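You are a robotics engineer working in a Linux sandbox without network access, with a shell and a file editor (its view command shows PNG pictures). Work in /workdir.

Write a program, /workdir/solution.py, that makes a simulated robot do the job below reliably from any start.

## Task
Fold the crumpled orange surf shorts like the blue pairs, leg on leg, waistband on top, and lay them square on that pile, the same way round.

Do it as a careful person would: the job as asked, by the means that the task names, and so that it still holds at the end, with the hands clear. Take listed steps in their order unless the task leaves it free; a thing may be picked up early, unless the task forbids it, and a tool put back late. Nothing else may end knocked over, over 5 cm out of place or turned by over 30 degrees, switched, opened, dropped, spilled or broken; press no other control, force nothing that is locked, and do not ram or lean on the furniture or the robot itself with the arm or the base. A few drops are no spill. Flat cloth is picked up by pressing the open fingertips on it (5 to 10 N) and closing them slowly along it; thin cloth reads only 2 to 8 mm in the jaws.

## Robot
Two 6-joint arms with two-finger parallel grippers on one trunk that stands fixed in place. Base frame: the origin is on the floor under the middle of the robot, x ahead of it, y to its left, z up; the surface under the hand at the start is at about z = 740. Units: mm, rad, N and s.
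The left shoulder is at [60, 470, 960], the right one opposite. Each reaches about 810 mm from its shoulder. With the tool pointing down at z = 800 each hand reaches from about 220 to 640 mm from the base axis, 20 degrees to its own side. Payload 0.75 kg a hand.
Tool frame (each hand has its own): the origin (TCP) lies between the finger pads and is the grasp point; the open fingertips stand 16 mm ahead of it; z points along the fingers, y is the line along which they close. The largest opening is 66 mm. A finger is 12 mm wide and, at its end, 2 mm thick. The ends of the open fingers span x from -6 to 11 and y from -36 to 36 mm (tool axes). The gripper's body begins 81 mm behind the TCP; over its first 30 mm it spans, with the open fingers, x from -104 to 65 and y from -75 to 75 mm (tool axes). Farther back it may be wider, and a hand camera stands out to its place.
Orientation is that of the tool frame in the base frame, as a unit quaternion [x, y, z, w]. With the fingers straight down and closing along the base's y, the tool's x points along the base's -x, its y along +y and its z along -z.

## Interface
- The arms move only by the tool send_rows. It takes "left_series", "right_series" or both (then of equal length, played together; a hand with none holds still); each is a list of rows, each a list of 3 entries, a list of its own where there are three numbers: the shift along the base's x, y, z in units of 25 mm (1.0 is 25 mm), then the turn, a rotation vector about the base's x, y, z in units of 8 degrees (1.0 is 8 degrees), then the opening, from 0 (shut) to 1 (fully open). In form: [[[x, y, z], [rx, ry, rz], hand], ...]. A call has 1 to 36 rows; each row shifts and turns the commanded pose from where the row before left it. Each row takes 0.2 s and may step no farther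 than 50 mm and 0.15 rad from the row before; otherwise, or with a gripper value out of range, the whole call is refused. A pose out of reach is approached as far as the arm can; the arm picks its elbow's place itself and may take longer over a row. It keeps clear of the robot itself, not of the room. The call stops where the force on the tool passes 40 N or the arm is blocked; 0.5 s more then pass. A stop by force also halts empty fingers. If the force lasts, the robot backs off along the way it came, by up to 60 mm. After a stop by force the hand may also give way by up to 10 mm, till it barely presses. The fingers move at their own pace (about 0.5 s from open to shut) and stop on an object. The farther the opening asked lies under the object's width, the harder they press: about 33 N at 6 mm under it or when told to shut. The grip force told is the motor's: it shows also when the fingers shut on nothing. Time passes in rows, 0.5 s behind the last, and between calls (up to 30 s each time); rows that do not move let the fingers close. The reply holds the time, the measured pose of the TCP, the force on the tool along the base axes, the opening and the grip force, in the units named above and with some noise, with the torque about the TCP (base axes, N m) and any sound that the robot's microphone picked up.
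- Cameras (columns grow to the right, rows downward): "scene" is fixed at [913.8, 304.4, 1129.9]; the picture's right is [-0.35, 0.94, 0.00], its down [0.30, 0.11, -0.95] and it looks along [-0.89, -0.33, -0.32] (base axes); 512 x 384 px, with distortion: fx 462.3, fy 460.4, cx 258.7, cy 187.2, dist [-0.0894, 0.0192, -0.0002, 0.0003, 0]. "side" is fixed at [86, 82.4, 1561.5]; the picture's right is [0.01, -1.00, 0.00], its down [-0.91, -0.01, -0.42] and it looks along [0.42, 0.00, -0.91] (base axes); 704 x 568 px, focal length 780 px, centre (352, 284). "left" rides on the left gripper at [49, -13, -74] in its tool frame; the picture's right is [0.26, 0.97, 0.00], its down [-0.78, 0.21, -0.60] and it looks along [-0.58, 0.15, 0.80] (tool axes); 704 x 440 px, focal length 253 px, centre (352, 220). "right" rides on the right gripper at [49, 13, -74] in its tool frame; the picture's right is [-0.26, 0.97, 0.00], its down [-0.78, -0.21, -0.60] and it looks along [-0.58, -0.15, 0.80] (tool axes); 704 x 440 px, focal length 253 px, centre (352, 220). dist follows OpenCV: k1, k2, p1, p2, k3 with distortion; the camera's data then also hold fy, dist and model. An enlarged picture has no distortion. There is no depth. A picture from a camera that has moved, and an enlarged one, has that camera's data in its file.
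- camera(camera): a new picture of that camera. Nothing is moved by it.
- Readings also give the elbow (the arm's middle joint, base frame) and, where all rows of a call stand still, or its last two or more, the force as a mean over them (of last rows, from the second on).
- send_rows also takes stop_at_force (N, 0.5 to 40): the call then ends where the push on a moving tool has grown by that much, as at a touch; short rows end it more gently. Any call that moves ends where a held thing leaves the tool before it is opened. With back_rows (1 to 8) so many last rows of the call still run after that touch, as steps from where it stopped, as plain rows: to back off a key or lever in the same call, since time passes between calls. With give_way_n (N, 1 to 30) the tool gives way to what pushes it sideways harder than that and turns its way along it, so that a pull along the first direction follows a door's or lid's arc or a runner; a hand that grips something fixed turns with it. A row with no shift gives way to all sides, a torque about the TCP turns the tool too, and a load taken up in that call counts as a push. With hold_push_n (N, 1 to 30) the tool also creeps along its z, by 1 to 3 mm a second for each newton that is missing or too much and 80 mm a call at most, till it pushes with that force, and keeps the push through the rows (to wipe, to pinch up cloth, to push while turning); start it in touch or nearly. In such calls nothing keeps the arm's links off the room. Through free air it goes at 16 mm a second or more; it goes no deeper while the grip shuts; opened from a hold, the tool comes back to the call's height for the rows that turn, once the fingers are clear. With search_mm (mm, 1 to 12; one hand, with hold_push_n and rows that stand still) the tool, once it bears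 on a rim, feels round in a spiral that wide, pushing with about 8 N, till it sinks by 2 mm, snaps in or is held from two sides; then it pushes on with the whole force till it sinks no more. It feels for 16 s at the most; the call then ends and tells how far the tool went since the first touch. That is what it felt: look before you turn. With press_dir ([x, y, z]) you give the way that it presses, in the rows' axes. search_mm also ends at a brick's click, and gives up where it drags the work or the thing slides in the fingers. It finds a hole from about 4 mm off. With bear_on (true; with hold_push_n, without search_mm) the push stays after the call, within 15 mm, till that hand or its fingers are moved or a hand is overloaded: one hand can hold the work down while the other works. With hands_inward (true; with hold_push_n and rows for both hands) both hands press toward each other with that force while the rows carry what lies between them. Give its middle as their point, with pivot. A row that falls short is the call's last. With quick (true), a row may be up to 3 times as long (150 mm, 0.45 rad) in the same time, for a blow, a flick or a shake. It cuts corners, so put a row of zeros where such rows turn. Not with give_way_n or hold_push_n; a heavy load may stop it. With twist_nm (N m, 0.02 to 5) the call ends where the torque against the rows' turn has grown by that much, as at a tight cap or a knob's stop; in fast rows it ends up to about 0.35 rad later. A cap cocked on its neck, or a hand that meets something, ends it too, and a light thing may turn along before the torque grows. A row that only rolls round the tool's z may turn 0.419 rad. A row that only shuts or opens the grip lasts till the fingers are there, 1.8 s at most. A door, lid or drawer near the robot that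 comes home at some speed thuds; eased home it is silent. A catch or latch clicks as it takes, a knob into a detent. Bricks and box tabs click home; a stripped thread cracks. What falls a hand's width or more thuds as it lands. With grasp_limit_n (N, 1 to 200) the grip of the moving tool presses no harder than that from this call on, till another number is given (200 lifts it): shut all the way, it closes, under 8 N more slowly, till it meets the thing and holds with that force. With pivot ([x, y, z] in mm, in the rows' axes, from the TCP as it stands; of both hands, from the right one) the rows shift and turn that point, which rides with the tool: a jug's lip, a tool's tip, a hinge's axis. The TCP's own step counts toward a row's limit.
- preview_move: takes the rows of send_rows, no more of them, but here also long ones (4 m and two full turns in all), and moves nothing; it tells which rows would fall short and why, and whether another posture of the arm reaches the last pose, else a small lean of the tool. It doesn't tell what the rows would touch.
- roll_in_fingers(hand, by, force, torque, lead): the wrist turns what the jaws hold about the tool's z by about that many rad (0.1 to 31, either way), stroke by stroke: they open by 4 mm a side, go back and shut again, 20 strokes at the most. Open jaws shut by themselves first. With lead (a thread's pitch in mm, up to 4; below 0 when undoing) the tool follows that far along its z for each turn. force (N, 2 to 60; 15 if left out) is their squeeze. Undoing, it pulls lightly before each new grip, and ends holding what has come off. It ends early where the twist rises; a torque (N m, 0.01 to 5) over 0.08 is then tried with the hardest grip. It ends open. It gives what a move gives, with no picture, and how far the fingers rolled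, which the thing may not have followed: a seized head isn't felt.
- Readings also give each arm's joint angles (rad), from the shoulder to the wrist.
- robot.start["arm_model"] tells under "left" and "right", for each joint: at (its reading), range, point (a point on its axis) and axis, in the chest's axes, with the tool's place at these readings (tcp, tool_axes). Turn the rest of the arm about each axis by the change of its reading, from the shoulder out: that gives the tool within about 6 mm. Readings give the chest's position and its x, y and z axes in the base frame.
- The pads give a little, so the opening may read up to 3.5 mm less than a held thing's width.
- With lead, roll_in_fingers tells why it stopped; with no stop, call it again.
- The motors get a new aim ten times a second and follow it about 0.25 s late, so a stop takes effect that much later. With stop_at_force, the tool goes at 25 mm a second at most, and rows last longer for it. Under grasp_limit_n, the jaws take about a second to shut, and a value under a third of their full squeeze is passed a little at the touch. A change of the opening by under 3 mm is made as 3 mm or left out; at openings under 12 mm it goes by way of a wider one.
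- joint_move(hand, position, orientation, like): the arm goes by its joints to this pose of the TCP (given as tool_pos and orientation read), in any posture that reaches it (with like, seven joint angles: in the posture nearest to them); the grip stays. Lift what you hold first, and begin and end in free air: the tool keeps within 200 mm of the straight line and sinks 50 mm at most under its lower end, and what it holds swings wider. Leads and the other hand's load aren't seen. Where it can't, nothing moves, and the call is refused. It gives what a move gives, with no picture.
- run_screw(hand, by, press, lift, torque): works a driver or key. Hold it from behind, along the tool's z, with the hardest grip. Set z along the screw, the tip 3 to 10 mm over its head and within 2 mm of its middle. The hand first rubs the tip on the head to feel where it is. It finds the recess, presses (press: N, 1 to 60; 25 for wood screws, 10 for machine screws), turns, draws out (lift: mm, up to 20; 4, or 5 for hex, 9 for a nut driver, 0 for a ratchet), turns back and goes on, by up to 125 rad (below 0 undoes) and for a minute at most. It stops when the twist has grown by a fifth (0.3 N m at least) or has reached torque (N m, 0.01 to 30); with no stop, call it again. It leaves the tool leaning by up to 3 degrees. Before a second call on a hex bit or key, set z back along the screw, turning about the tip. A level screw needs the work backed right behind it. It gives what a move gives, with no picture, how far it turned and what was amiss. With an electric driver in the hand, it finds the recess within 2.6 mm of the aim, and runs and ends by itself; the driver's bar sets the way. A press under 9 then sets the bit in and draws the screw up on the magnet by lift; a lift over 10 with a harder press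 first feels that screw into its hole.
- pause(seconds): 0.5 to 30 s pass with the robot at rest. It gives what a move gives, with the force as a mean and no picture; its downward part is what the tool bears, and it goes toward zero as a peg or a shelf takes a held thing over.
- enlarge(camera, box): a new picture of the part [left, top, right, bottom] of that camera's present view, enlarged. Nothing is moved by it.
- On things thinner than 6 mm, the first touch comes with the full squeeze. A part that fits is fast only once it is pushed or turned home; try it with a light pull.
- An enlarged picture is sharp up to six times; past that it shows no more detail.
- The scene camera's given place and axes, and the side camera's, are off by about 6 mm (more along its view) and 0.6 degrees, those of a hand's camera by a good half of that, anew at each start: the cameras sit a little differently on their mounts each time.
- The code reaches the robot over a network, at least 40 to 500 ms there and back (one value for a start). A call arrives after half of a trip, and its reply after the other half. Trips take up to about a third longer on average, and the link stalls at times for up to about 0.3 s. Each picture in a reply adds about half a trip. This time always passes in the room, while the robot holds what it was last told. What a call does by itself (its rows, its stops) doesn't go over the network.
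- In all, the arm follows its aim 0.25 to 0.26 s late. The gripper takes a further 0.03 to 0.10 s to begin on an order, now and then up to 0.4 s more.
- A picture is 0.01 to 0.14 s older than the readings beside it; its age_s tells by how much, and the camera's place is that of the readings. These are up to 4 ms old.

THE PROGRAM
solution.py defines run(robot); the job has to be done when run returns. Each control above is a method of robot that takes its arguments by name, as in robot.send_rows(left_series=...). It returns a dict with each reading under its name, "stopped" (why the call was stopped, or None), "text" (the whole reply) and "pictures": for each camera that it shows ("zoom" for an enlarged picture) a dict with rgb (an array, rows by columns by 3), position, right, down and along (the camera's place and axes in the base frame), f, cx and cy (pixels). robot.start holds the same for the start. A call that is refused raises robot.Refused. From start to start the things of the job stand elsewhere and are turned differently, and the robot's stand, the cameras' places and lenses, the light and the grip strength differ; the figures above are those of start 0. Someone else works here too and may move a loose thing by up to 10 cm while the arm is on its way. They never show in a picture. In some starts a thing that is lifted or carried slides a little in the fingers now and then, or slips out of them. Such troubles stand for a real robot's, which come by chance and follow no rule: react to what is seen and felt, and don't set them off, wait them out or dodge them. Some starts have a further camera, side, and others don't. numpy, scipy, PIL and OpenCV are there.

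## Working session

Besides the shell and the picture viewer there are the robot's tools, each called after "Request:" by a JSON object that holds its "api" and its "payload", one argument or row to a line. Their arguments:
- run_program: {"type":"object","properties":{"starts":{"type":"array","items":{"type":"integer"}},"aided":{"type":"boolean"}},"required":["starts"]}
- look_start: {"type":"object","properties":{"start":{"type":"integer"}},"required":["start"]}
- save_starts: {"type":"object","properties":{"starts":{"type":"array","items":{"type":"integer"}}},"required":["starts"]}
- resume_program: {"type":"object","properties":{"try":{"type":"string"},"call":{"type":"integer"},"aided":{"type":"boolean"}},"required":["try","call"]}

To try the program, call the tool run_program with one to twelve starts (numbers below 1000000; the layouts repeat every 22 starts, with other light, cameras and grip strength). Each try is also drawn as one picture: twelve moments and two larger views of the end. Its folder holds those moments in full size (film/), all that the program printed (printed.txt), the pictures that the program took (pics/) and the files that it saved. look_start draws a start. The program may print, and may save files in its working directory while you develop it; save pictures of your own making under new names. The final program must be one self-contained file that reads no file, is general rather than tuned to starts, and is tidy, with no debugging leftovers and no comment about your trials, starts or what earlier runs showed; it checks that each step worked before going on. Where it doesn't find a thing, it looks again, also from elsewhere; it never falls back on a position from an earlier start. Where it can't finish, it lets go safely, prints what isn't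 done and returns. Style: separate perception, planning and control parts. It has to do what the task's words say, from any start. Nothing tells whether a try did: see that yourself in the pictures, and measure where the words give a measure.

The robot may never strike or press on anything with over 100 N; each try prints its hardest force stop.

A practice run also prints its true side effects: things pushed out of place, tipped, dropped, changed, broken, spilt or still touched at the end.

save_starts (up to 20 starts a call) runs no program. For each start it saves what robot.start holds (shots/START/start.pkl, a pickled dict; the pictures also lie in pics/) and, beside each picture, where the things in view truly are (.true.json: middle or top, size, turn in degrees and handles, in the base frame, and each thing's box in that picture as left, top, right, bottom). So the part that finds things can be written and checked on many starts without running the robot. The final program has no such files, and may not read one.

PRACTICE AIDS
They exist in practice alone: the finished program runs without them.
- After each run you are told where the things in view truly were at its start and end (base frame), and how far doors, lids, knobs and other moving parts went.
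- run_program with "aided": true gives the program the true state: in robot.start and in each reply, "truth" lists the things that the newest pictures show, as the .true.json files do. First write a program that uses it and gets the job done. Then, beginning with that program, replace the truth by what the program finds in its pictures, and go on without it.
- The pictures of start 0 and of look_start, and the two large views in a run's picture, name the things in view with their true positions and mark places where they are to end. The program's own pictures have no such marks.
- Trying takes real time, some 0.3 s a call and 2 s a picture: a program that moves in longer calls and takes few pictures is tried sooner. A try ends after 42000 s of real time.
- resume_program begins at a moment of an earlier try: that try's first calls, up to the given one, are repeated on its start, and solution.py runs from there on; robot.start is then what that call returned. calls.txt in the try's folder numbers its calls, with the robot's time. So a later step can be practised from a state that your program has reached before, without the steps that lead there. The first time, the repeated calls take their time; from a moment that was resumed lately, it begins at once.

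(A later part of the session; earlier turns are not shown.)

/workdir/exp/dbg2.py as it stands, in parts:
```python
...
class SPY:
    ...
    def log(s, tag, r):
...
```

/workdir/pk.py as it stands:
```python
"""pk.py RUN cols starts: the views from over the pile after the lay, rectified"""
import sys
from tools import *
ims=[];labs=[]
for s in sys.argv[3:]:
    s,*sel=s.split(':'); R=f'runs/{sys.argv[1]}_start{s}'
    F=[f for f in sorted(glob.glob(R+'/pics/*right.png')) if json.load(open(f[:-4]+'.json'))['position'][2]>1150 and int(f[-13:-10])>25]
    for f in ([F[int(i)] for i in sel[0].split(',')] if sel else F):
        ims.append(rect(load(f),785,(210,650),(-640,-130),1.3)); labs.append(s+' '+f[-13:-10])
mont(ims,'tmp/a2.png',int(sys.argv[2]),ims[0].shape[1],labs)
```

Request:
{"api": "run_program", "payload": {
  "starts": [123,106,109,88,89,90,91,95,97,99,102,103],
  "aided": true
}}

```text
start 123: the program ran to its end; ended at 180 s after 133 calls; force stops 0; side effects: none; picture: runs/043_start123/film.png
truly, at the start (base frame, mm): orange surf shorts middle [498.0, 135.0, 767.0], its own corners (two of the hem, then the upper outer ends) [[531.0, 88.0, 741.0], [556.0, 210.0, 741.0], [545.0, 153.0, 753.0], [584.0, 112.0, 741.0]], the middle of its top edge [557.0, 265.0, 774.0], 24% lying open
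truly, at the end (base frame, mm): orange surf shorts middle [473.0, -341.0, 784.0], its own corners (two of the hem, then the upper outer ends) [[555.0, -469.0, 774.0], [552.0, -500.0, 783.0], [586.0, -403.0, 774.0], [599.0, -416.0, 803.0]], the middle of its top edge [613.0, -236.0, 802.0], 27% lying open
variant 0; pile 344 -204 err 5 -1, 5 -4, 0 -10; draw -19 -162; waist True 4.6/28; pinch lean 0 4.6/28 6.0/22; wipe z 762; 
 half t114 turn -10 x 358 gap 360 W -19 196 O 481 307 side 513 | err N -27 22 W 5 28 O 482 268 , 454 284 dW 27 top 816; roll -4.0; pinch lean 6 3.2/33 6.9/28; span 196 3.2/33 6.2/26; laid 6.2/26; 
g 235 108 K 76 -10 t44 N 255 -183 L284; g 201 131 K 68 -15 t33 N 284 -154 L228; g 165 160 K 72 -11 t22 N 303 -104 L164; g 120 166 K 70 -20 t8 N 306 -55 L104; g 78 173 K 60 -19 t1 N 304 -22 L60; g 53 191 K 36 -2 t0 N 288 -3 L28; g 38 207 K 16 12 t1 N 265 8 L8; 
 over -11 -13 3 -42 hems 226 true -4 -15 -3 -40 off | O 204 265, O 202 275, W 239 184, W 257 197, N 263 16 top 815 t 163.6; draw -4 -50; 
 over -4 -11 1 -16 hems 225 true -0 -10 -5 -17 OK | O 206 269, O 202 300, W 237 203, W 251 216, N 268 37 top 818 t 171.7; draw -2 -24; 
 over -3 -11 1 -15 hems 224 true 1 -10 -5 -18 OK | O 206 268, O 203 299, W 238 202, W 251 215, N 268 36 top 818 t 179.5; The shorts lie folded on the pile.

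start 106: the program ran to its end; ended at 162 s after 127 calls; force stops 0; side effects: none; picture: runs/043_start106/film.png
truly, at the start (base frame, mm): orange surf shorts middle [476.0, 23.0, 767.0], its own corners (two of the hem, then the upper outer ends) [[518.0, -17.0, 741.0], [519.0, 108.0, 741.0], [519.0, 50.0, 753.0], [565.0, 17.0, 741.0]], the middle of its top edge [509.0, 162.0, 773.0], 24% lying open; folded blue shorts middle [436.0, -410.0, 764.0], turned -89.0 degrees; folded blue shorts middle [428.0, -413.0, 748.0], turned -91.0 degrees
truly, at the end (base frame, mm): orange surf shorts middle [427.0, -395.0, 783.0], its own corners (two of the hem, then the upper outer ends) [[484.0, -556.0, 785.0], [503.0, -537.0, 774.0], [566.0, -441.0, 776.0], [558.0, -449.0, 811.0]], the middle of its top edge [567.0, -272.0, 805.0], 30% lying open
variant 0; pile 294 -254 err -4 2, -4 11, 8 -7; waist True 5.3/7; pinch lean 0 4.7/25 4.7/24; wipe z 762; 
 half t106 turn -3 x 296 gap 364 W -1 183 O 462 294 side 476 | err N -11 11 W -1 20 O 463 253 , 468 235 dW 12 top 804; roll 2.3; pinch lean 2 5.9/4 7.1/15; span 194 3.7/25 6.8/14; laid 6.8/14; 
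g 236 104 K 57 -34 t51 N 210 -221 L332; g 223 142 K 50 -11 t47 N 218 -194 L296; g 215 186 K 46 31 t47 N 215 -148 L252; g 214 233 K 49 83 t49 N 211 -100 L220; g 182 262 K 42 95 t40 N 237 -66 L172; g 132 259 K 30 72 t27 N 265 -49 L124; g 84 244 K 25 44 t15 N 282 -27 L68; g 47 227 K 23 21 t6 N 279 -7 L28; g 26 220 K 20 12 t1 N 275 8 L4; 
 over -4 1 -2 -6 hems 222 true 0 -6 -12 -3 OK | O 184 304, O 204 286, W 268 191, W 260 199, N 272 22 top 818 t 161.4; The shorts lie folded on the pile.

start 109: the program ran to its end; ended at 202 s after 139 calls; force stops 0; side effects: none; picture: runs/043_start109/film.png
truly, at the start (base frame, mm): orange surf shorts middle [482.0, 81.0, 767.0], its own corners (two of the hem, then the upper outer ends) [[515.0, 34.0, 741.0], [540.0, 156.0, 741.0], [529.0, 99.0, 753.0], [568.0, 58.0, 741.0]], the middle of its top edge [542.0, 211.0, 773.0], 24% lying open; folded blue shorts middle [436.0, -360.0, 764.0], turned -89.0 degrees; folded blue shorts middle [428.0, -363.0, 748.0], turned -91.0 degrees
truly, at the end (base frame, mm): orange surf shorts middle [424.0, -343.0, 783.0], its own corners (two of the hem, then the upper outer ends) [[450.0, -491.0, 782.0], [494.0, -493.0, 783.0], [577.0, -398.0, 775.0], [570.0, -396.0, 809.0]], the middle of its top edge [578.0, -221.0, 803.0], 30% lying open
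variant 0; pile 294 -204 err 8 0, 8 -11, -7 -11; draw 0 -87; waist True 3.6/32; pinch lean 2 3.6/33 4.3/20; wipe z 762; draw 0 65; 
 half t136 turn -4 x 284 gap 386 W 2 183 O 468 298 side 479 | err N -10 6 W -4 4 O 446 268 , 474 257 dW 7 top 806; roll -4.3; pinch lean 4 7.6/29 8.6/34; span 201 6.8/26 7.4/28; laid 7.0/28; 
g 242 110 K 59 2 t48 N 236 -193 L304; g 210 137 K 52 -7 t37 N 267 -171 L256; g 178 165 K 49 -8 t26 N 295 -130 L196; g 137 177 K 51 -19 t15 N 315 -90 L144; g 97 192 K 42 -18 t7 N 297 -49 L84; g 68 232 K 15 20 t7 N 298 -14 L44; g 45 226 K 16 11 t2 N 290 4 L20; g 34 228 K 14 9 t-1 N 289 14 L8; 
 over 0 9 -1 -15 hems 212 true 1 7 -6 -30 off | O 151 287, O 194 287, W 279 199, W 272 197, N 283 22 top 817 t 193.4; draw -3 -23; 
 over 2 9 0 -12 hems 209 true 1 7 -6 -25 OK | O 151 290, O 195 292, W 279 199, W 272 197, N 283 22 top 817 t 201.8; The shorts lie folded on the pile.

start 88: the program ran to its end; ended at 149 s after 118 calls; force stops 0; side effects: none; picture: runs/043_start88/film.png
truly, at the start (base frame, mm): orange surf shorts middle [443.0, 123.0, 767.0], its own corners (two of the hem, then the upper outer ends) [[492.0, 92.0, 741.0], [467.0, 214.0, 741.0], [479.0, 158.0, 753.0], [531.0, 136.0, 741.0]], the middle of its top edge [446.0, 265.0, 773.0], 24% lying open; folded blue shorts middle [436.0, -410.0, 764.0], turned -89.0 degrees; folded blue shorts middle [428.0, -413.0, 748.0], turned -91.0 degrees
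truly, at the end (base frame, mm): orange surf shorts middle [414.0, -395.0, 783.0], its own corners (two of the hem, then the upper outer ends) [[474.0, -560.0, 776.0], [499.0, -548.0, 785.0], [562.0, -442.0, 778.0], [548.0, -435.0, 812.0]], the middle of its top edge [549.0, -267.0, 799.0], 30% lying open
variant 0; pile 294 -254 err 0 1, 0 0, 1 3; waist True 3.8/31; pinch lean 8 3.8/31 4.6/33; wipe z 762; draw 0 59; 
 half t96 turn -4 x 288 gap 389 W -3 187 O 461 294 side 476 | err N -18 11 W 7 8 O 454 281 , 465 265 dW 16 top 806; roll -1.3; pinch lean 1 5.0/9 7.6/30; span 196 4.1/5 7.4/30; laid 7.2/28; 
g 236 111 K 56 -25 t47 N 231 -214 L320; g 208 137 K 44 -30 t38 N 250 -194 L276; g 189 177 K 45 -3 t35 N 253 -148 L224; g 175 228 K 34 54 t35 N 244 -92 L160; g 133 244 K 23 49 t25 N 267 -64 L116; g 83 238 K 15 25 t13 N 283 -38 L68; g 50 237 K 9 18 t7 N 276 -14 L32; g 28 236 K 3 13 t3 N 264 -1 L12; g 20 234 K 1 12 t2 N 261 3 L4; 
 over 1 -12 -0 -9 hems 218 true 10 -14 -7 -9 OK | O 174 308, O 200 297, W 264 192, W 251 184, N 254 16 top 817 t 148.4; The shorts lie folded on the pile.

start 89: the program ran to its end; ended at 169 s after 110 calls; force stops 0; side effects: none; picture: runs/043_start89/film.png
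truly, at the start (base frame, mm): orange surf shorts middle [471.0, 75.0, 767.0], its own corners (two of the hem, then the upper outer ends) [[508.0, 32.0, 741.0], [521.0, 155.0, 741.0], [516.0, 98.0, 753.0], [558.0, 61.0, 741.0]], the middle of its top edge [516.0, 210.0, 773.0], 24% lying open
truly, at the end (base frame, mm): orange surf shorts middle [427.0, -395.0, 784.0], its own corners (two of the hem, then the upper outer ends) [[467.0, -563.0, 773.0], [474.0, -564.0, 786.0], [580.0, -443.0, 780.0], [559.0, -443.0, 811.0]], the middle of its top edge [572.0, -270.0, 788.0], 29% lying open
variant 0; pile 294 -254 err 6 0, 6 -4, -1 -7; waist True 4.8/33; pinch lean 10 4.8/33 4.3/33; wipe z 762; draw 0 50; 
 half t106 turn -4 x 295 gap 383 W -3 181 O 473 301 side 491 | err N -14 9 W -1 10 O 469 285 , 458 270 dW 13 top 800; roll -1.8; pinch lean 2 8.2/31 7.2/15; span 198 7.2/28 7.0/14; laid 6.7/13; 
g 240 100 K 58 -24 t50 N 217 -214 L328; g 222 136 K 54 -14 t45 N 231 -191 L288; g 209 179 K 59 18 t41 N 244 -144 L224; g 186 220 K 56 53 t37 N 251 -96 L164; g 139 229 K 50 38 t24 N 276 -61 L120; g 92 224 K 46 18 t12 N 291 -35 L72; g 54 212 K 46 -1 t3 N 299 -13 L40; g 38 225 K 31 12 t3 N 280 -2 L20; g 26 225 K 27 12 t1 N 276 7 L8; 
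 over -4 1 2 1 hems 194 true -1 4 -4 6 OK | O 167 311, O 174 312, W 282 193, W 261 193, N 277 20 top 816 t 167.9; The shorts lie folded on the pile.

start 90: the program ran to its end; ended at 162 s after 129 calls; force stops 0; side effects: none; picture: runs/043_start90/film.png
truly, at the start (base frame, mm): orange surf shorts middle [464.0, 117.0, 767.0], its own corners (two of the hem, then the upper outer ends) [[495.0, 68.0, 741.0], [526.0, 189.0, 741.0], [512.0, 133.0, 753.0], [549.0, 90.0, 741.0]], the middle of its top edge [529.0, 244.0, 773.0], 24% lying open; folded blue shorts middle [436.0, -410.0, 764.0], turned -89.0 degrees; folded blue shorts middle [428.0, -413.0, 748.0], turned -91.0 degrees
truly, at the end (base frame, mm): orange surf shorts middle [422.0, -395.0, 783.0], its own corners (two of the hem, then the upper outer ends) [[454.0, -573.0, 770.0], [458.0, -569.0, 789.0], [577.0, -437.0, 780.0], [558.0, -445.0, 808.0]], the middle of its top edge [571.0, -267.0, 799.0], 30% lying open
variant 0; pile 294 -254 err 7 -2, 7 -11, -5 -10; draw 0 -123; waist True 4.2/30; pinch lean 4 4.2/30 5.6/24; wipe z 762; draw 0 47; 
 half t110 turn -5 x 298 gap 381 W -6 183 O 471 300 side 491 | err N -5 5 W 5 8 O 463 284 , 457 282 dW 14 top 813; roll -4.7; pinch lean 5 7.3/30 8.0/24; span 195 3.8/32 7.7/23; laid 7.0/21; 
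g 240 94 K 68 -22 t50 N 233 -216 L320; g 216 127 K 64 -13 t44 N 252 -195 L276; g 197 166 K 59 12 t39 N 260 -151 L220; g 180 208 K 52 45 t36 N 258 -104 L176; g 141 230 K 43 47 t26 N 277 -65 L124; g 92 223 K 38 24 t14 N 294 -42 L76; g 52 220 K 30 11 t6 N 306 -16 L40; g 31 221 K 23 11 t3 N 291 -2 L16; g 20 221 K 19 11 t1 N 286 8 L4; 
 over 10 2 -1 5 hems 186 true 10 2 -3 5 OK | O 154 322, O 158 318, W 280 188, W 260 196, N 276 18 top 814 t 161.7; The shorts lie folded on the pile.

start 91: the program ran to its end; ended at 136 s after 121 calls; force stops 0; side effects: none; picture: runs/043_start91/film.png
truly, at the start (base frame, mm): orange surf shorts middle [474.0, 66.0, 767.0], its own corners (two of the hem, then the upper outer ends) [[513.0, 24.0, 741.0], [522.0, 148.0, 741.0], [519.0, 90.0, 753.0], [562.0, 55.0, 741.0]], the middle of its top edge [516.0, 203.0, 773.0], 24% lying open; folded blue shorts middle [436.0, -360.0, 764.0], turned -89.0 degrees; folded blue shorts middle [428.0, -363.0, 748.0], turned -91.0 degrees
truly, at the end (base frame, mm): orange surf shorts middle [435.0, -352.0, 783.0], its own corners (two of the hem, then the upper outer ends) [[482.0, -503.0, 774.0], [473.0, -523.0, 779.0], [584.0, -414.0, 780.0], [565.0, -408.0, 806.0]], the middle of its top edge [585.0, -236.0, 786.0], 28% lying open
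variant 0; pile 294 -204 err -1 4, -1 11, 9 -8; waist True 6.1/6; pinch lean 16 6.1/7 8.6/7; wipe z 762; draw 0 68; 
 half t86 turn -6 x 305 gap 390 W -6 187 O 468 298 side 487 | err N -11 11 W 5 14 O 477 262 , 467 276 dW 21 top 810; roll 1.7; pinch lean 2 4.2/10 8.5/11; span 179 3.9/10 7.5/8; laid 7.5/7; 
g 224 93 K 57 -24 t53 N 203 -215 L356; g 233 140 K 54 18 t56 N 191 -182 L324; g 247 189 K 64 77 t59 N 187 -129 L300; g 255 236 K 72 127 t59 N 195 -82 L248; g 209 256 K 60 116 t47 N 227 -67 L196; g 158 260 K 44 93 t34 N 259 -53 L144; g 108 251 K 32 67 t21 N 275 -28 L92; g 62 231 K 29 41 t11 N 275 -6 L44; g 41 218 K 25 28 t5 N 275 6 L20; g 27 207 K 24 18 t1 N 276 14 L4; 
 over -9 17 -6 7 hems 197 true -1 12 -17 5 OK | O 182 302, O 173 322, W 286 215, W 267 209, N 290 37 top 813 t 134.3; LET GO; Not done: the shorts lie folded on the pile, but differ from it: far edge by 17 mm

start 95: the program ran to its end; ended at 148 s after 124 calls; force stops 0; side effects: none; picture: runs/043_start95/film.png
truly, at the start (base frame, mm): orange surf shorts middle [488.0, 18.0, 767.0], its own corners (two of the hem, then the upper outer ends) [[536.0, -14.0, 741.0], [515.0, 108.0, 741.0], [525.0, 51.0, 753.0], [576.0, 28.0, 741.0]], the middle of its top edge [496.0, 160.0, 773.0], 24% lying open
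truly, at the end (base frame, mm): orange surf shorts middle [437.0, -396.0, 783.0], its own corners (two of the hem, then the upper outer ends) [[497.0, -565.0, 778.0], [517.0, -551.0, 784.0], [568.0, -452.0, 777.0], [565.0, -448.0, 812.0]], the middle of its top edge [579.0, -278.0, 792.0], 29% lying open
variant 0; pile 294 -254 err 6 -1, 6 -9, -5 -9; waist True 4.6/26; pinch lean 0 4.6/26 6.5/16; wipe z 762; draw 0 48; 
 half t96 turn -5 x 290 gap 382 W 6 179 O 480 306 side 491 | err N -12 13 W -1 8 O 473 289 , 469 273 dW 13 top 809; roll -4.6; pinch lean 5 7.6/24 8.4/12; span 187 4.9/17 7.8/12; laid 7.0/9; 
g 233 90 K 51 -9 t54 N 189 -197 L376; g 243 137 K 58 33 t56 N 189 -159 L320; g 258 183 K 74 81 t56 N 207 -114 L256; g 231 214 K 71 82 t46 N 238 -89 L212; g 180 228 K 62 63 t31 N 271 -64 L164; g 131 222 K 59 35 t19 N 282 -43 L100; g 81 213 K 56 4 t5 N 295 -15 L52; g 57 205 K 60 -8 t-3 N 293 2 L32; g 43 221 K 43 7 t-1 N 286 12 L12; g 38 226 K 36 13 t-0 N 279 15 L4; 
 over -15 9 -1 -6 hems 243 true -5 6 -5 -3 OK | O 197 314, O 218 300, W 270 202, W 267 198, N 284 28 top 819 t 147.7; The shorts lie folded on the pile.

start 97: the program ran to its end; ended at 150 s after 129 calls; force stops 0; side effects: none; picture: runs/043_start97/film.png
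truly, at the start (base frame, mm): orange surf shorts middle [478.0, 160.0, 767.0], its own corners (two of the hem, then the upper outer ends) [[530.0, 135.0, 741.0], [491.0, 253.0, 741.0], [510.0, 199.0, 753.0], [564.0, 183.0, 741.0]], the middle of its top edge [465.0, 302.0, 774.0], 24% lying open; folded blue shorts middle [436.0, -310.0, 764.0], turned -89.0 degrees; folded blue shorts middle [428.0, -313.0, 748.0], turned -91.0 degrees
truly, at the end (base frame, mm): orange surf shorts middle [431.0, -293.0, 783.0], its own corners (two of the hem, then the upper outer ends) [[471.0, -456.0, 777.0], [513.0, -441.0, 771.0], [569.0, -344.0, 775.0], [571.0, -350.0, 808.0]], the middle of its top edge [580.0, -173.0, 799.0], 31% lying open
variant 0; pile 294 -154 err 5 9, 5 4, 1 0; draw 0 -90; waist True 4.6/33; pinch lean 2 4.6/32 4.6/20; wipe z 762; draw 0 46; 
 half t101 turn -5 x 289 gap 392 W 1 184 O 472 300 side 485 | err N -10 12 W -2 10 O 453 265 , 479 259 dW 7 top 803; roll -1.3; pinch lean 12 7.9/22 7.7/28; span 182 4.6/33 6.8/24; laid 6.2/22; 
g 225 101 K 40 -18 t52 N 195 -215 L352; g 239 146 K 44 23 t54 N 193 -183 L300; g 243 198 K 55 75 t55 N 201 -132 L256; g 220 234 K 54 89 t48 N 225 -97 L208; g 171 244 K 42 70 t34 N 255 -74 L156; g 122 241 K 33 44 t21 N 280 -52 L104; g 70 228 K 30 19 t9 N 292 -21 L48; g 42 219 K 29 7 t3 N 290 -4 L24; g 26 223 K 21 12 t1 N 280 8 L4; 
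 over -7 10 -1 -5 hems 224 true -16 7 -13 -13 OK | O 171 304, O 214 290, W 271 194, W 273 200, N 285 23 top 816 t 149.5; The shorts lie folded on the pile.

start 99: the program ran to its end; ended at 142 s after 118 calls; force stops 0; side effects: none; picture: runs/043_start99/film.png
truly, at the start (base frame, mm): orange surf shorts middle [469.0, 63.0, 767.0], its own corners (two of the hem, then the upper outer ends) [[505.0, 19.0, 741.0], [520.0, 143.0, 741.0], [514.0, 85.0, 753.0], [556.0, 47.0, 741.0]], the middle of its top edge [516.0, 197.0, 773.0], 24% lying open; folded blue shorts middle [436.0, -410.0, 764.0], turned -89.0 degrees; folded blue shorts middle [428.0, -413.0, 748.0], turned -91.0 degrees
truly, at the end (base frame, mm): orange surf shorts middle [430.0, -394.0, 784.0], its own corners (two of the hem, then the upper outer ends) [[474.0, -554.0, 773.0], [481.0, -550.0, 789.0], [580.0, -446.0, 781.0], [566.0, -440.0, 809.0]], the middle of its top edge [576.0, -271.0, 783.0], 29% lying open
variant 0; pile 294 -254 err 2 -4, 2 -0, 4 -6; waist True 4.9/29; pinch lean 14 4.9/29 4.2/30; wipe z 762; draw 0 60; 
 half t92 turn -5 x 296 gap 387 W -3 183 O 466 297 side 483 | err N -13 3 W 3 3 O 469 270 , 447 268 dW 19 top 806; roll -1.3; pinch lean 1 3.8/30 6.6/19; span 188 3.8/30 6.6/19; laid 6.6/19; 
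g 234 98 K 53 -26 t52 N 204 -217 L332; g 234 142 K 55 6 t52 N 205 -186 L296; g 241 192 K 67 63 t54 N 210 -131 L252; g 217 226 K 61 79 t46 N 229 -94 L200; g 168 239 K 52 60 t31 N 260 -67 L152; g 119 236 K 47 34 t19 N 282 -45 L96; g 69 223 K 44 10 t7 N 298 -20 L52; g 42 213 K 42 -1 t0 N 290 -1 L20; g 31 221 K 30 8 t0 N 280 6 L8; 
 over -12 9 1 -7 hems 217 true -8 5 -6 -2 OK | O 174 302, O 182 298, W 282 196, W 268 190, N 281 21 top 815 t 141.5; The shorts lie folded on the pile.

start 102: the program ran to its end; ended at 204 s after 133 calls; force stops 0; side effects: none; picture: runs/043_start102/film.png
truly, at the start (base frame, mm): orange surf shorts middle [448.0, 134.0, 767.0], its own corners (two of the hem, then the upper outer ends) [[486.0, 91.0, 741.0], [499.0, 214.0, 741.0], [494.0, 157.0, 753.0], [536.0, 120.0, 741.0]], the middle of its top edge [495.0, 269.0, 773.0], 24% lying open
truly, at the end (base frame, mm): orange surf shorts middle [423.0, -395.0, 783.0], its own corners (two of the hem, then the upper outer ends) [[464.0, -560.0, 778.0], [485.0, -550.0, 781.0], [574.0, -435.0, 777.0], [564.0, -446.0, 808.0]], the middle of its top edge [565.0, -269.0, 805.0], 31% lying open
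variant 0; pile 294 -254 err 7 2, 7 -3, -1 -8; draw 11 -119; waist True 4.7/28; pinch lean 0 4.7/27 4.2/28; wipe z 762; draw 0 54; 
 half t140 turn -4 x 291 gap 384 W -4 187 O 469 299 side 486 | err N -13 6 W 2 11 O 463 268 , 472 252 dW 3 top 802; roll -2.2; pinch lean 2 7.9/22 7.3/26; span 193 3.7/28 7.0/26; laid 6.6/23; 
g 238 96 K 55 -22 t49 N 223 -217 L324; g 217 131 K 48 -13 t44 N 239 -195 L284; g 204 175 K 49 20 t40 N 249 -149 L232; g 181 208 K 44 43 t35 N 256 -108 L180; g 148 235 K 35 52 t27 N 267 -66 L128; g 98 230 K 31 27 t15 N 290 -41 L80; g 54 218 K 29 4 t4 N 302 -14 L40; g 39 228 K 17 13 t3 N 286 -4 L20; g 24 228 K 12 12 t1 N 279 8 L4; 
 over 2 3 -3 5 hems 205 true 3 -1 -14 6 OK | O 164 309, O 186 299, W 277 186, W 266 197, N 270 20 top 816 t 202.9; The shorts lie folded on the pile.

start 103: the program ran to its end; ended at 153 s after 110 calls; force stops 0; side effects: none; picture: runs/043_start103/film.png
truly, at the start (base frame, mm): orange surf shorts middle [465.0, 72.0, 767.0], its own corners (two of the hem, then the upper outer ends) [[511.0, 37.0, 741.0], [497.0, 160.0, 741.0], [504.0, 103.0, 753.0], [554.0, 77.0, 741.0]], the middle of its top edge [481.0, 213.0, 773.0], 24% lying open
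truly, at the end (base frame, mm): orange surf shorts middle [431.0, -395.0, 783.0], its own corners (two of the hem, then the upper outer ends) [[492.0, -554.0, 786.0], [513.0, -540.0, 782.0], [571.0, -454.0, 778.0], [569.0, -438.0, 810.0]], the middle of its top edge [569.0, -277.0, 796.0], 29% lying open
variant 0; pile 294 -254 err 5 -1, 5 -5, -0 -8; waist True 3.2/26; pinch lean 0 3.2/25 8.3/6; wipe z 762; draw 0 52; 
 half t98 turn -5 x 295 gap 381 W 8 185 O 482 307 side 490 | err N -16 20 W 2 10 O 471 288 , 483 257 dW 14 top 805; roll -3.5; pinch lean 4 3.6/31 6.5/24; span 197 3.2/31 6.5/24; laid 6.5/23; 
g 239 101 K 54 -8 t51 N 204 -196 L324; g 242 148 K 62 22 t50 N 217 -163 L280; g 224 186 K 63 36 t42 N 241 -127 L228; g 176 202 K 60 18 t27 N 280 -93 L164; g 125 199 K 61 -10 t11 N 299 -58 L112; g 80 192 K 69 -30 t-0 N 294 -29 L64; g 60 220 K 41 -3 t1 N 293 -6 L32; g 40 233 K 26 11 t-0 N 278 13 L8; 
 over -19 12 1 -6 hems 235 true -23 -4 -9 -15 OK | O 192 302, O 214 289, W 273 204, W 272 188, N 274 27 top 817 t 152.1; The shorts lie folded on the pile.
```

```bash
cd /workdir && cp -r src tmp/src_043 2>/dev/null; python pk.py 043 6 123:-1 106:-1 109:-1 88:-1 89:-1 90:-1 91:-1 95:-1 97:-1 99:-1 102:-1 103:-1 && python - <<'E'
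import cv2
im=cv2.imread('tmp/a2.png'); cv2.imwrite('tmp/a1.png',cv2.resize(im,None,fx=.7,fy=.7,interpolation=cv2.INTER_AREA))
E
ls runs/043_start123/ runs/043_start123/film; python - <<'E'
import json
for l in open('/workdir/runs/043_start103/log.jsonl'):
    d=json.loads(l)
    if d.get('truth'): last=d['truth']
print(json.dumps(last))
E
```

```text
runs/043_start123/:
calls.txt
film
film.png
log.jsonl
pics
printed.txt
solution.py

runs/043_start123/film:
00_0s.png
01_13s.png
02_31s.png
03_43s.png
04_55s.png
05_74s.png
06_88s.png
07_110s.png
08_124s.png
09_143s.png
10_170s.png
11_180s.png
[{"name": "orange surf shorts", "centre": [431.0, -395.0, 783.0], "corners": [[317.0, -264.0, 787.0], [323.0, -547.0, 782.0], [513.0, -540.0, 782.0], [562.0, -269.0, 791.0]], "top_z": 817.0, "own_corners": [[492.0, -554.0, 786.0], [513.0, -540.0, 782.0], [571.0, -454.0, 778.0], [569.0, -438.0, 810.0]], "lies_open": 0.29, "neck": [569.0, -277.0, 796.0]}]
```

View /workdir/tmp/a1.png

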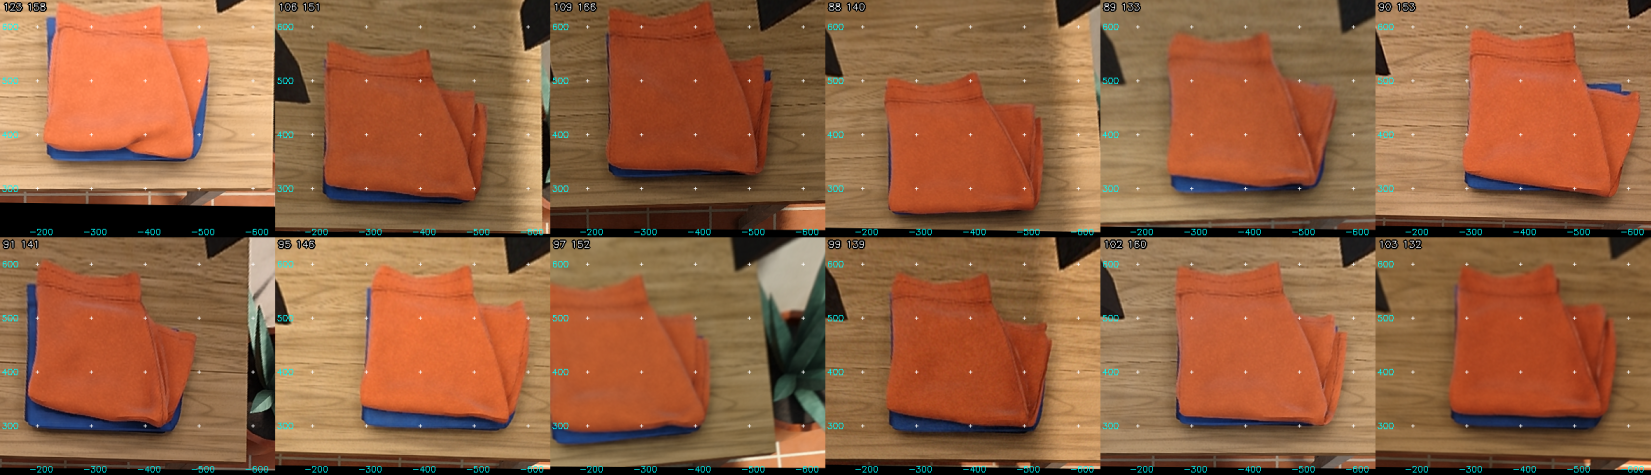

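```bash
cd /workdir; wc -l src/*.py; cat mk3.py; cat src/a_base.py
```

```text
   60 src/a_base.py
  402 src/b_perception.py
  403 src/c_planning.py
  181 src/d_control.py
  251 src/e_job.py
 1297 total
"""mk3.py variants.py starts...: builds solution.py with the logging wrapper; mk3.py alone: the plain program"""
import sys,pickle,glob
src=''.join(open(f).read() for f in sorted(glob.glob('src/[a-e]_*.py')))
if sys.argv[1:]:
    src+=open('exp/dbg2.py').read()+open(sys.argv[1]).read()
    keys=[pickle.load(open(f'shots/{i}/start.pkl','rb')) for i in sys.argv[2:]]
    src+=f"KEYS={[k['left_tool_pos']+k['right_tool_pos']+list(map(float,k['pictures']['scene']['position'])) for k in keys]}\ndef variant(robot): s=robot.start; return int(np.argmin(np.linalg.norm(np.array(KEYS)-(s['left_tool_pos']+s['right_tool_pos']+list(s['pictures']['scene']['position'])),axis=1))) if KEYS else 0\n"
open('solution.py','w').write(src)
"""Fold the orange surf shorts leg on leg, then across, and lay them on the blue pile.

1. The left hand takes the middle of the waistband and the right hand both inner hems. Lifted
   so, the shorts fall leg on leg, and they are drawn out flat on the table.
2. One hand holds them down while the other wipes the legs smooth.
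3. Both hands take them across the hips and lay them down legs first, aslant on the pile.
4. The right hand tows them square onto the pile, while the left hand's camera watches.

Lengths are in mm and angles in degrees, in the base frame.
"""
import re
from copy import copy
from dataclasses import dataclass, field, replace
from typing import Callable

import cv2
import numpy as np
from scipy.optimize import least_squares
from scipy.spatial.transform import Rotation

LEFT, RIGHT = "left", "right"
HANDS = (LEFT, RIGHT)
SHOULDER = {LEFT: np.array([60.0, 470, 960]), RIGHT: np.array([60.0, -470, 960])}
TABLE = 740.0
TIP = 16.0  # from the TCP to the fingertips
WRIST = 215.7  # from the wrist to the fingertips
UP = np.array([0.0, 0, 1])


class Failed(Exception):
    """A step did not work; the message says what is not done."""


def heading(angle):
    return np.array([np.cos(np.radians(angle)), np.sin(np.radians(angle)), 0.0])


def axes_at(turn):
    """Ahead and to the left, for a thing that is turned by that much."""
    return np.array([heading(turn), heading(turn + 90)])


def angle_of(vector):
    return float(np.degrees(np.arctan2(vector[1], vector[0])))


def wrap(angle, centre=0.0):
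    return (angle - centre + 180) % 360 - 180 + centre


def at_height(point, z):
    return np.array([point[0], point[1], z], float)


def offset(point, turn, ahead, left, z):
    return at_height(point + ahead * heading(turn) + left * heading(turn + 90), z)


def flat_distance(a, b):
    return float(np.hypot(a[0] - b[0], a[1] - b[1]))
```

```bash
cd /workdir; cat src/b_perception.py
```

```text
# ---------------------------------------------------------------------------- perception

# The open fingertips in the left camera's picture (the right one's is its mirror image): the
# corner's usual pixel, its depth, the outline around it and a pixel that closes the outline.
FINGERTIPS = (
    ((270, 146), 92.7, [(-28, 3), (0, 0), (-1, 24), (-14, 46)], (-70, 70)),
    ((436, 187), 103.0, [(28, 20), (0, 0), (-11, 20), (-7, 42)], (60, 90)),
)


class View:
    """A hand camera's picture. shift puts right where the camera is said to be; the table's
    near edge is expected at x = edge."""

    def __init__(self, picture, shift, edge):
        self.rgb = np.asarray(picture["rgb"])
        self.axes = np.array([picture[name] for name in ("right", "down", "along")], float)
        self.position = np.array(picture["position"]) + shift @ self.axes
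        self.edge = edge
        self.focal = picture["f"]
        self.centre = np.array([picture["cx"], picture["cy"]]) - 0.5

    def turned(self, turn):
        view = copy(self)
        view.axes = self.axes @ turn.T
        return view

    def pixels(self, points):
        local = (np.asarray(points) - self.position) @ self.axes.T
        return self.centre + self.focal * local[..., :2] / np.maximum(local[..., 2:], 1)

    def points(self, pixels, z):
        """Where the rays through these pixels meet the level z."""
        rays = np.c_[(pixels - self.centre) / self.focal, np.ones(len(pixels))] @ self.axes
        return self.position + rays * (z - self.position[2]) / np.minimum(rays[:, 2:], -0.05)

    def on_table(self, colour, least):
        """The pixels of that colour, but for specks under `least` wide, and their places."""
        mask = cv2.morphologyEx(colour(self.rgb).astype(np.uint8), cv2.MORPH_OPEN, np.ones((least, least)))
        v, u = np.nonzero(mask)
        return (v, u), self.points(np.c_[u, v], TABLE)

    def near_edge(self, y):
        """Where the wood begins at these y; where it is hidden, a little short of the guess."""
        places = self.on_table(wood, 5)[1]
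        places = places[np.abs(places[:, 0] - self.edge + 5) < 40]
        if not len(places):
            return self.edge - 18
        places = places[np.argsort(places[:, 0])]
        strips, first = np.unique(np.round(places[:, 1] / 20), return_index=True)
        return np.interp(y, 20 * strips, places[first, 0])

    def patches(self, colour):
        """Labels the patches of that colour on the table; the floor tiles are orange too."""
        pixels, places = self.on_table(colour, 3)
        mask = np.zeros(self.rgb.shape[:2], np.uint8)
        mask[pixels] = places[:, 0] > self.near_edge(places[:, 1]) + 1
        return cv2.connectedComponents(mask, connectivity=4)[1]

    def turn_onto(self, seen, true):
        """The turn of the camera that brings the points as seen onto their true places."""
        rays = [np.asarray(points) - self.position for points in (true, seen)]
        rays = [ray / np.linalg.norm(ray, axis=1, keepdims=True) for ray in rays]
        return Rotation.align_vectors(*rays)[0].as_matrix()


def mount_shift(hand, pictures):
    """How far a hand's camera sits off its mount, in its own axes, told by the fingertips."""
    light = np.log(np.max([np.asarray(p["rgb"]).max(axis=2) for p in pictures], axis=0) + 25.0)
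    light = light.astype(np.float32)[:, ::1 if hand == LEFT else -1]
    focal, centre = pictures[0]["f"], np.array([pictures[0]["cx"], pictures[0]["cy"]])
    rows, sides = [], []
    for (u, v), depth, line, closing in FINGERTIPS:
        inside, band = np.zeros((2, 121, 121), np.uint8)
        cv2.fillPoly(inside, [np.array(line + [closing]) + 60], 1)
        cv2.polylines(band, [np.array(line) + 60], False, 1, 6)
        bright, dark = band * (1 - inside), band * inside
        kernel = (bright / bright.sum() - dark / dark.sum()).astype(np.float32)
        score = cv2.matchTemplate(light[v - 88:v + 89, u - 88:u + 89].copy(), kernel, cv2.TM_CCORR)
        offset = np.array(np.unravel_index(score.argmax(), score.shape))[::-1] - 28
        slope = ((u, v) + offset - centre) / focal
        rows += [[1, 0, -slope[0]], [0, 1, -slope[1]]]
        sides += list(-offset * depth / focal)
    shift = np.linalg.lstsq(np.array(rows), np.array(sides), rcond=None)[0]
    return shift * [1 if hand == LEFT else -1, 1, 1]


def channels(rgb):
    return np.moveaxis(cv2.GaussianBlur(rgb, (3, 3), 0).astype(np.float32) + 1, 2, 0)


def paleness(red, green, blue_):
    """The share of green in each pixel, against the share that it has in the wood."""
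    ratio = green / red
    tan = ratio[(ratio > 0.62) & (ratio < 0.95) & (red > 80) & (blue_ < 0.9 * green)]
    return ratio / (np.median(tan) if tan.size > 1000 else 0.75)


def orange(rgb):
    """Pixels much redder than the wood; sunlit cloth, whose red is clipped, looks paler."""
    red, green, blue_ = channels(rgb)
    return (paleness(red, green, blue_) < 0.77 + 0.13 * np.clip((red - 240) / 15, 0, 1)) & (red > 75)


def wood(rgb):
    red, green, blue_ = channels(rgb)
    return (np.abs(paleness(red, green, blue_) - 1) < 0.09) & (red > 75) & (red < 245) & (blue_ < 0.9 * green)


def blue(rgb):
    red, green, blue_ = channels(rgb)
    return (blue_ > 1.45 * red) & (blue_ > 1.15 * green) & (blue_ > 45)


def outline(view, colour, around, radius):
    """The outline, at the height of `around`, of the patch of that colour that lies there."""
    labels = view.patches(colour)
    grid = np.mgrid[-1:1:41j, -1:1:41j, 0:0:1j].reshape(3, -1).T
    u, v = view.pixels(around + radius * grid[np.linalg.norm(grid, axis=1) < 1]).astype(int).T
    within = (u >= 0) & (u < labels.shape[1]) & (v >= 0) & (v < labels.shape[0])
    votes = np.bincount(labels[v[within], u[within]], minlength=2)[1:]
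    if votes.max() < 15:
        return None
    patch = (labels == 1 + votes.argmax()).astype(np.uint8)
    rim = max(cv2.findContours(patch, cv2.RETR_EXTERNAL, cv2.CHAIN_APPROX_NONE)[0], key=len)
    return view.points(rim[:, 0].astype(float), around[2])


def rim_near(view, colour, around, radius):
    """The part of that outline within the radius, or None."""
    rim = outline(view, colour, around, radius)
    if rim is None:
        return None
    rim = rim[np.linalg.norm(rim - around, axis=1) < radius]
    return rim if len(rim) > 15 else None


def corner(rim, first, second):
    """Where the outline's tangents that face these two headings meet."""
    normals = np.array([heading(first)[:2], heading(second)[:2]])
    return at_height(np.linalg.solve(normals, (rim[:, :2] @ normals.T).max(axis=0)), rim[0, 2])


def farthest(rim, angle):
    return rim[np.argmax(rim @ heading(angle))]


def area(rim):
    return cv2.contourArea(rim[:, :2].astype(np.float32))


@dataclass(frozen=True)
class Landmark:
    """A corner of a coloured thing: the headings that its two sides face, and its height."""

    colour: Callable
    faces: tuple
    z: float

    def on(self, rim, turn):
        return corner(rim, self.faces[0] + turn, self.faces[1] + turn)

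    def overall(self, view, around, turn):
        """The corner of the whole patch that lies around there."""
        rim = outline(view, self.colour, at_height(around, self.z), 220)
        return None if rim is None else self.on(rim, turn)

    def close_up(self, view, guess, turn):
        """The corner near the guess; the search follows it a little way."""
        seen = None
        for radius in (140, 70, 70):
            rim = rim_near(view, self.colour, at_height(guess, self.z), radius)
            if rim is not None:
                guess = seen = self.on(rim, turn)
        return seen


WAIST_TIP = Landmark(orange, (60, 120), 761)
HEM_TIPS = Landmark(orange, (160, 210), 751)
FOLD_END = Landmark(orange, (90, 180), 752)
BAND_END = Landmark(orange, (20, 90), 755)
HEM_END = Landmark(orange, (5, -85), 780)
PILE_NEAR = Landmark(blue, (90, 180), 764)
PILE_FAR = Landmark(blue, (0, 90), 770)
PILE_HIP = Landmark(blue, (180, 258), 764)
PACKET_NEAR = Landmark(orange, (90, 180), 786)
PACKET_FAR = Landmark(orange, (15, 90), 796)


@dataclass(frozen=True)
class Heap:
    """The crumpled shorts: the waistband points to the left and the hems to the robot."""

    waist: np.ndarray
    hems: np.ndarray

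    @property
    def turn(self):
        return angle_of(self.waist - self.hems) - 53


def find_heap(view, around):
    rims = [outline(view, orange, at_height(around, mark.z), 200) for mark in (WAIST_TIP, HEM_TIPS)]
    if any(rim is None for rim in rims) or not 30e3 < area(rims[0]) < 110e3:
        return None
    turn = 0.0
    for _ in range(4):
        heap = Heap(WAIST_TIP.on(rims[0], turn), HEM_TIPS.on(rims[1], turn))
        turn = heap.turn
    return heap


# The corner where the waistband is doubled over, seen from above in the heap's own axes: the
# fold, the tip and the band's upper edge; and some points around it that have to be cloth.
BAND_CORNER = np.array([(-22, -30), (-11, -15), (0, 0), (8, -2), (18, -9), (27, -23)], float)
BAND_CLOTH = np.array([(0, -5), (0, -15), (12, -15), (-8, -17), (-28, 5), (-15, 5)], float)
BAND_HEIGHT = 33.0


def find_band_corner(view, guess, turn, reach):
    """Fits that corner to the picture's edges, within reach of the guess and at its height."""
    margin, count = 80, 4 * reach + 1  # in cells of half a millimetre
    steps = np.arange(-2 * reach - margin, 2 * reach + margin + 1) / 2
    places = guess + np.stack(np.meshgrid(steps, steps, indexing="ij"), -1) @ axes_at(turn)
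    plan = cv2.remap(view.rgb, view.pixels(places).astype(np.float32), None, cv2.INTER_LINEAR,
                     borderMode=cv2.BORDER_REPLICATE)
    light = cv2.GaussianBlur(np.log(plan + 20.0), (0, 0), 1.2)
    slope = np.stack(np.gradient(light, axis=(0, 1)), -1)

    def mean_at(values, points):
        cells = np.round(2 * points + margin).astype(int)
        return np.mean([values[i:i + count, j:j + count] for i, j in cells], axis=0)

    score = 0.0
    for a, b in zip(BAND_CORNER, BAND_CORNER[1:]):
        normal = np.array([a[1] - b[1], b[0] - a[0]]) / flat_distance(a, b)
        contrast = np.minimum(np.linalg.norm(slope @ normal, axis=2), 0.08)
        score += flat_distance(a, b) * mean_at(contrast, np.linspace(a, b, 15))
    score *= mean_at(orange(plan), BAND_CLOTH) ** 2
    i, j = np.unravel_index(score.argmax(), score.shape)
    return places[i + margin, j + margin] if score.max() > 3 else None


@dataclass(frozen=True)
class Half:
    """The shorts leg on leg, waistband to the left, the fold toward the robot: the waistband's
    ends at the fold and away from it, and the outer corner of the hems."""

    fold_end: np.ndarray
    band_end: np.ndarray
    hem_end: np.ndarray

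    @classmethod
    def expected_at(cls, fold_end):
        return cls(fold_end, fold_end + [185, 0, 0], fold_end + [255, -455, 0])

    @property
    def turn(self):
        return angle_of(self.hem_end - self.fold_end) + 57.5

    @property
    def side(self):
        return flat_distance(self.band_end, self.hem_end)

    @property
    def in_shape(self):
        return (140 < flat_distance(self.fold_end, self.band_end) < 225 and 380 < self.side < 540
                and 470 < flat_distance(self.fold_end, self.hem_end) < 620)

    def place(self, down, out, z):
        """The point that far down from the waistband and that far out from the fold."""
        return offset(self.fold_end, self.turn, out, -down, z)

    def down(self, point):
        return (point - self.fold_end) @ heading(self.turn - 90)

    def moved(self, shift):
        return Half(self.fold_end + shift, self.band_end + shift, self.hem_end + shift)


def edge_point(view, guess, facing):
    """Where the cloth's edge crosses the line that runs through the guess along that heading."""
    rim = rim_near(view, orange, guess, 75)
    if rim is None:
        return None
    rim = rim[np.abs((rim - guess) @ heading(facing + 90)) < 10]
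    return guess + ((rim - guess) @ heading(facing)).max() * heading(facing) if len(rim) else None


PILE_SIZE = (278.0, 317.0)
PILE_HIP_ACROSS = 280.0


@dataclass(frozen=True)
class Pile:
    """The pile: the near end of its left edge, which is the leg-on-leg fold, how it is turned,
    and where its near right corner was seen."""

    near: np.ndarray
    turn: float
    hip: np.ndarray

    @classmethod
    def through(cls, near, far, hip):
        """The pile that fits these three corners best."""
        shape = np.array([(0, 0), (PILE_SIZE[0], 0), (0, -PILE_HIP_ACROSS)])
        seen = np.array([near, far, hip])
        (xx, xy), (yx, yy) = (shape - shape.mean(axis=0)).T @ seen[:, :2]
        turn = angle_of((xx + yy, xy - yx))
        return cls(at_height((seen - shape @ axes_at(turn)).mean(axis=0), PILE_NEAR.z), turn, hip)

    @property
    def far(self):
        return self.place(PILE_SIZE[0], 0, PILE_FAR.z)

    @property
    def hip_error(self):
        """How far off the right hand reads at that corner, turned as it is when it tows."""
        return self.hip - self.place(0, PILE_HIP_ACROSS, self.hip[2])

    def place(self, along, across, z):
        """The point that far along the left edge and that far to the right of it."""
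        return offset(self.near, self.turn, along, -across, z)

    def measure(self, points):
        return (points - self.near) @ axes_at(self.turn).T * [1, -1]

    def moved(self, shift):
        return Pile(self.near + shift, self.turn, self.hip + shift)


def find_pile(view, around):
    """Roughly, its near left, far left and near right corners; or None."""
    marks = (PILE_NEAR, PILE_FAR, PILE_HIP)
    rims = [outline(view, blue, at_height(around, mark.z), 220) for mark in marks]
    if any(rim is None for rim in rims) or area(rims[0]) < 35e3:
        return None
    return [mark.on(rim, 0) for mark, rim in zip(marks, rims)]


def camera_turn(view, pile):
    """How the camera is truly turned, told by the ends of the pile's left edge; or None."""
    guess, turn = find_pile(view, pile.place(139, 120, 0)), np.eye(3)
    if guess is None:
        return None
    for _ in range(3):
        turned = view.turned(turn)
        seen = [mark.close_up(turned, point, pile.turn) for mark, point in zip((PILE_NEAR, PILE_FAR), guess)]
        if any(point is None for point in seen):
            return None
        guess = [pile.near, pile.far]
        turn = turned.turn_onto(seen, guess) @ turn
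    return turn


def packet_corner(view, mark, guess, turn, pile):
    """A left corner of the folded shorts; it hangs lower where it is off the pile."""
    for radius in (100, 70):
        z = np.interp(pile.measure(guess)[1], [-70, 0], [755, mark.z])
        rim = rim_near(view, orange, at_height(guess, z), radius)
        if rim is None:
            return None
        tip = farthest(rim, turn + np.mean(mark.faces))
        guess = mark.on(rim[np.linalg.norm(rim - tip, axis=1) < 55], turn)
    return guess


@dataclass(frozen=True)
class Lie:
    """How the folded shorts lie: how far they reach out over each edge of the pile, and how far
    along it the hems are."""

    over: dict
    hems: float

    @property
    def narrow(self):
        """How much the shorts lack at the right edge or in their width."""
        return -self.over["right"] - min(0, self.over["left"])

    @property
    def faults(self):
        over = self.over
        sizes = {"length": over["near"] + over["far"], "width": over["left"] + over["right"]}
        return ([f"{edge} edge by {by:.0f} mm" for edge, by in over.items() if not -25 <= by <= 15]
                + [f"{name} by {by:.0f} mm" for name, by in sizes.items() if abs(by) > 25])


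def find_lie(view, pile):
    rims = [outline(view, orange, pile.place(130, 140, z), 100) for z in (780, 787, 802)]
    if any(rim is None for rim in rims):
        return None
    legs, folds, band = (pile.measure(rim) for rim in rims)
    legs = legs[legs[:, 0] > 80]
    if not len(legs):
        return None
    outer = legs[:, 1].max()
    return Lie({"near": -folds[:, 0].min(), "far": band[:, 0].max() - PILE_SIZE[0],
                "left": -folds[:, 1].min(), "right": outer - PILE_SIZE[1]},
               legs[legs[:, 1] > outer - 35, 0].max())
```

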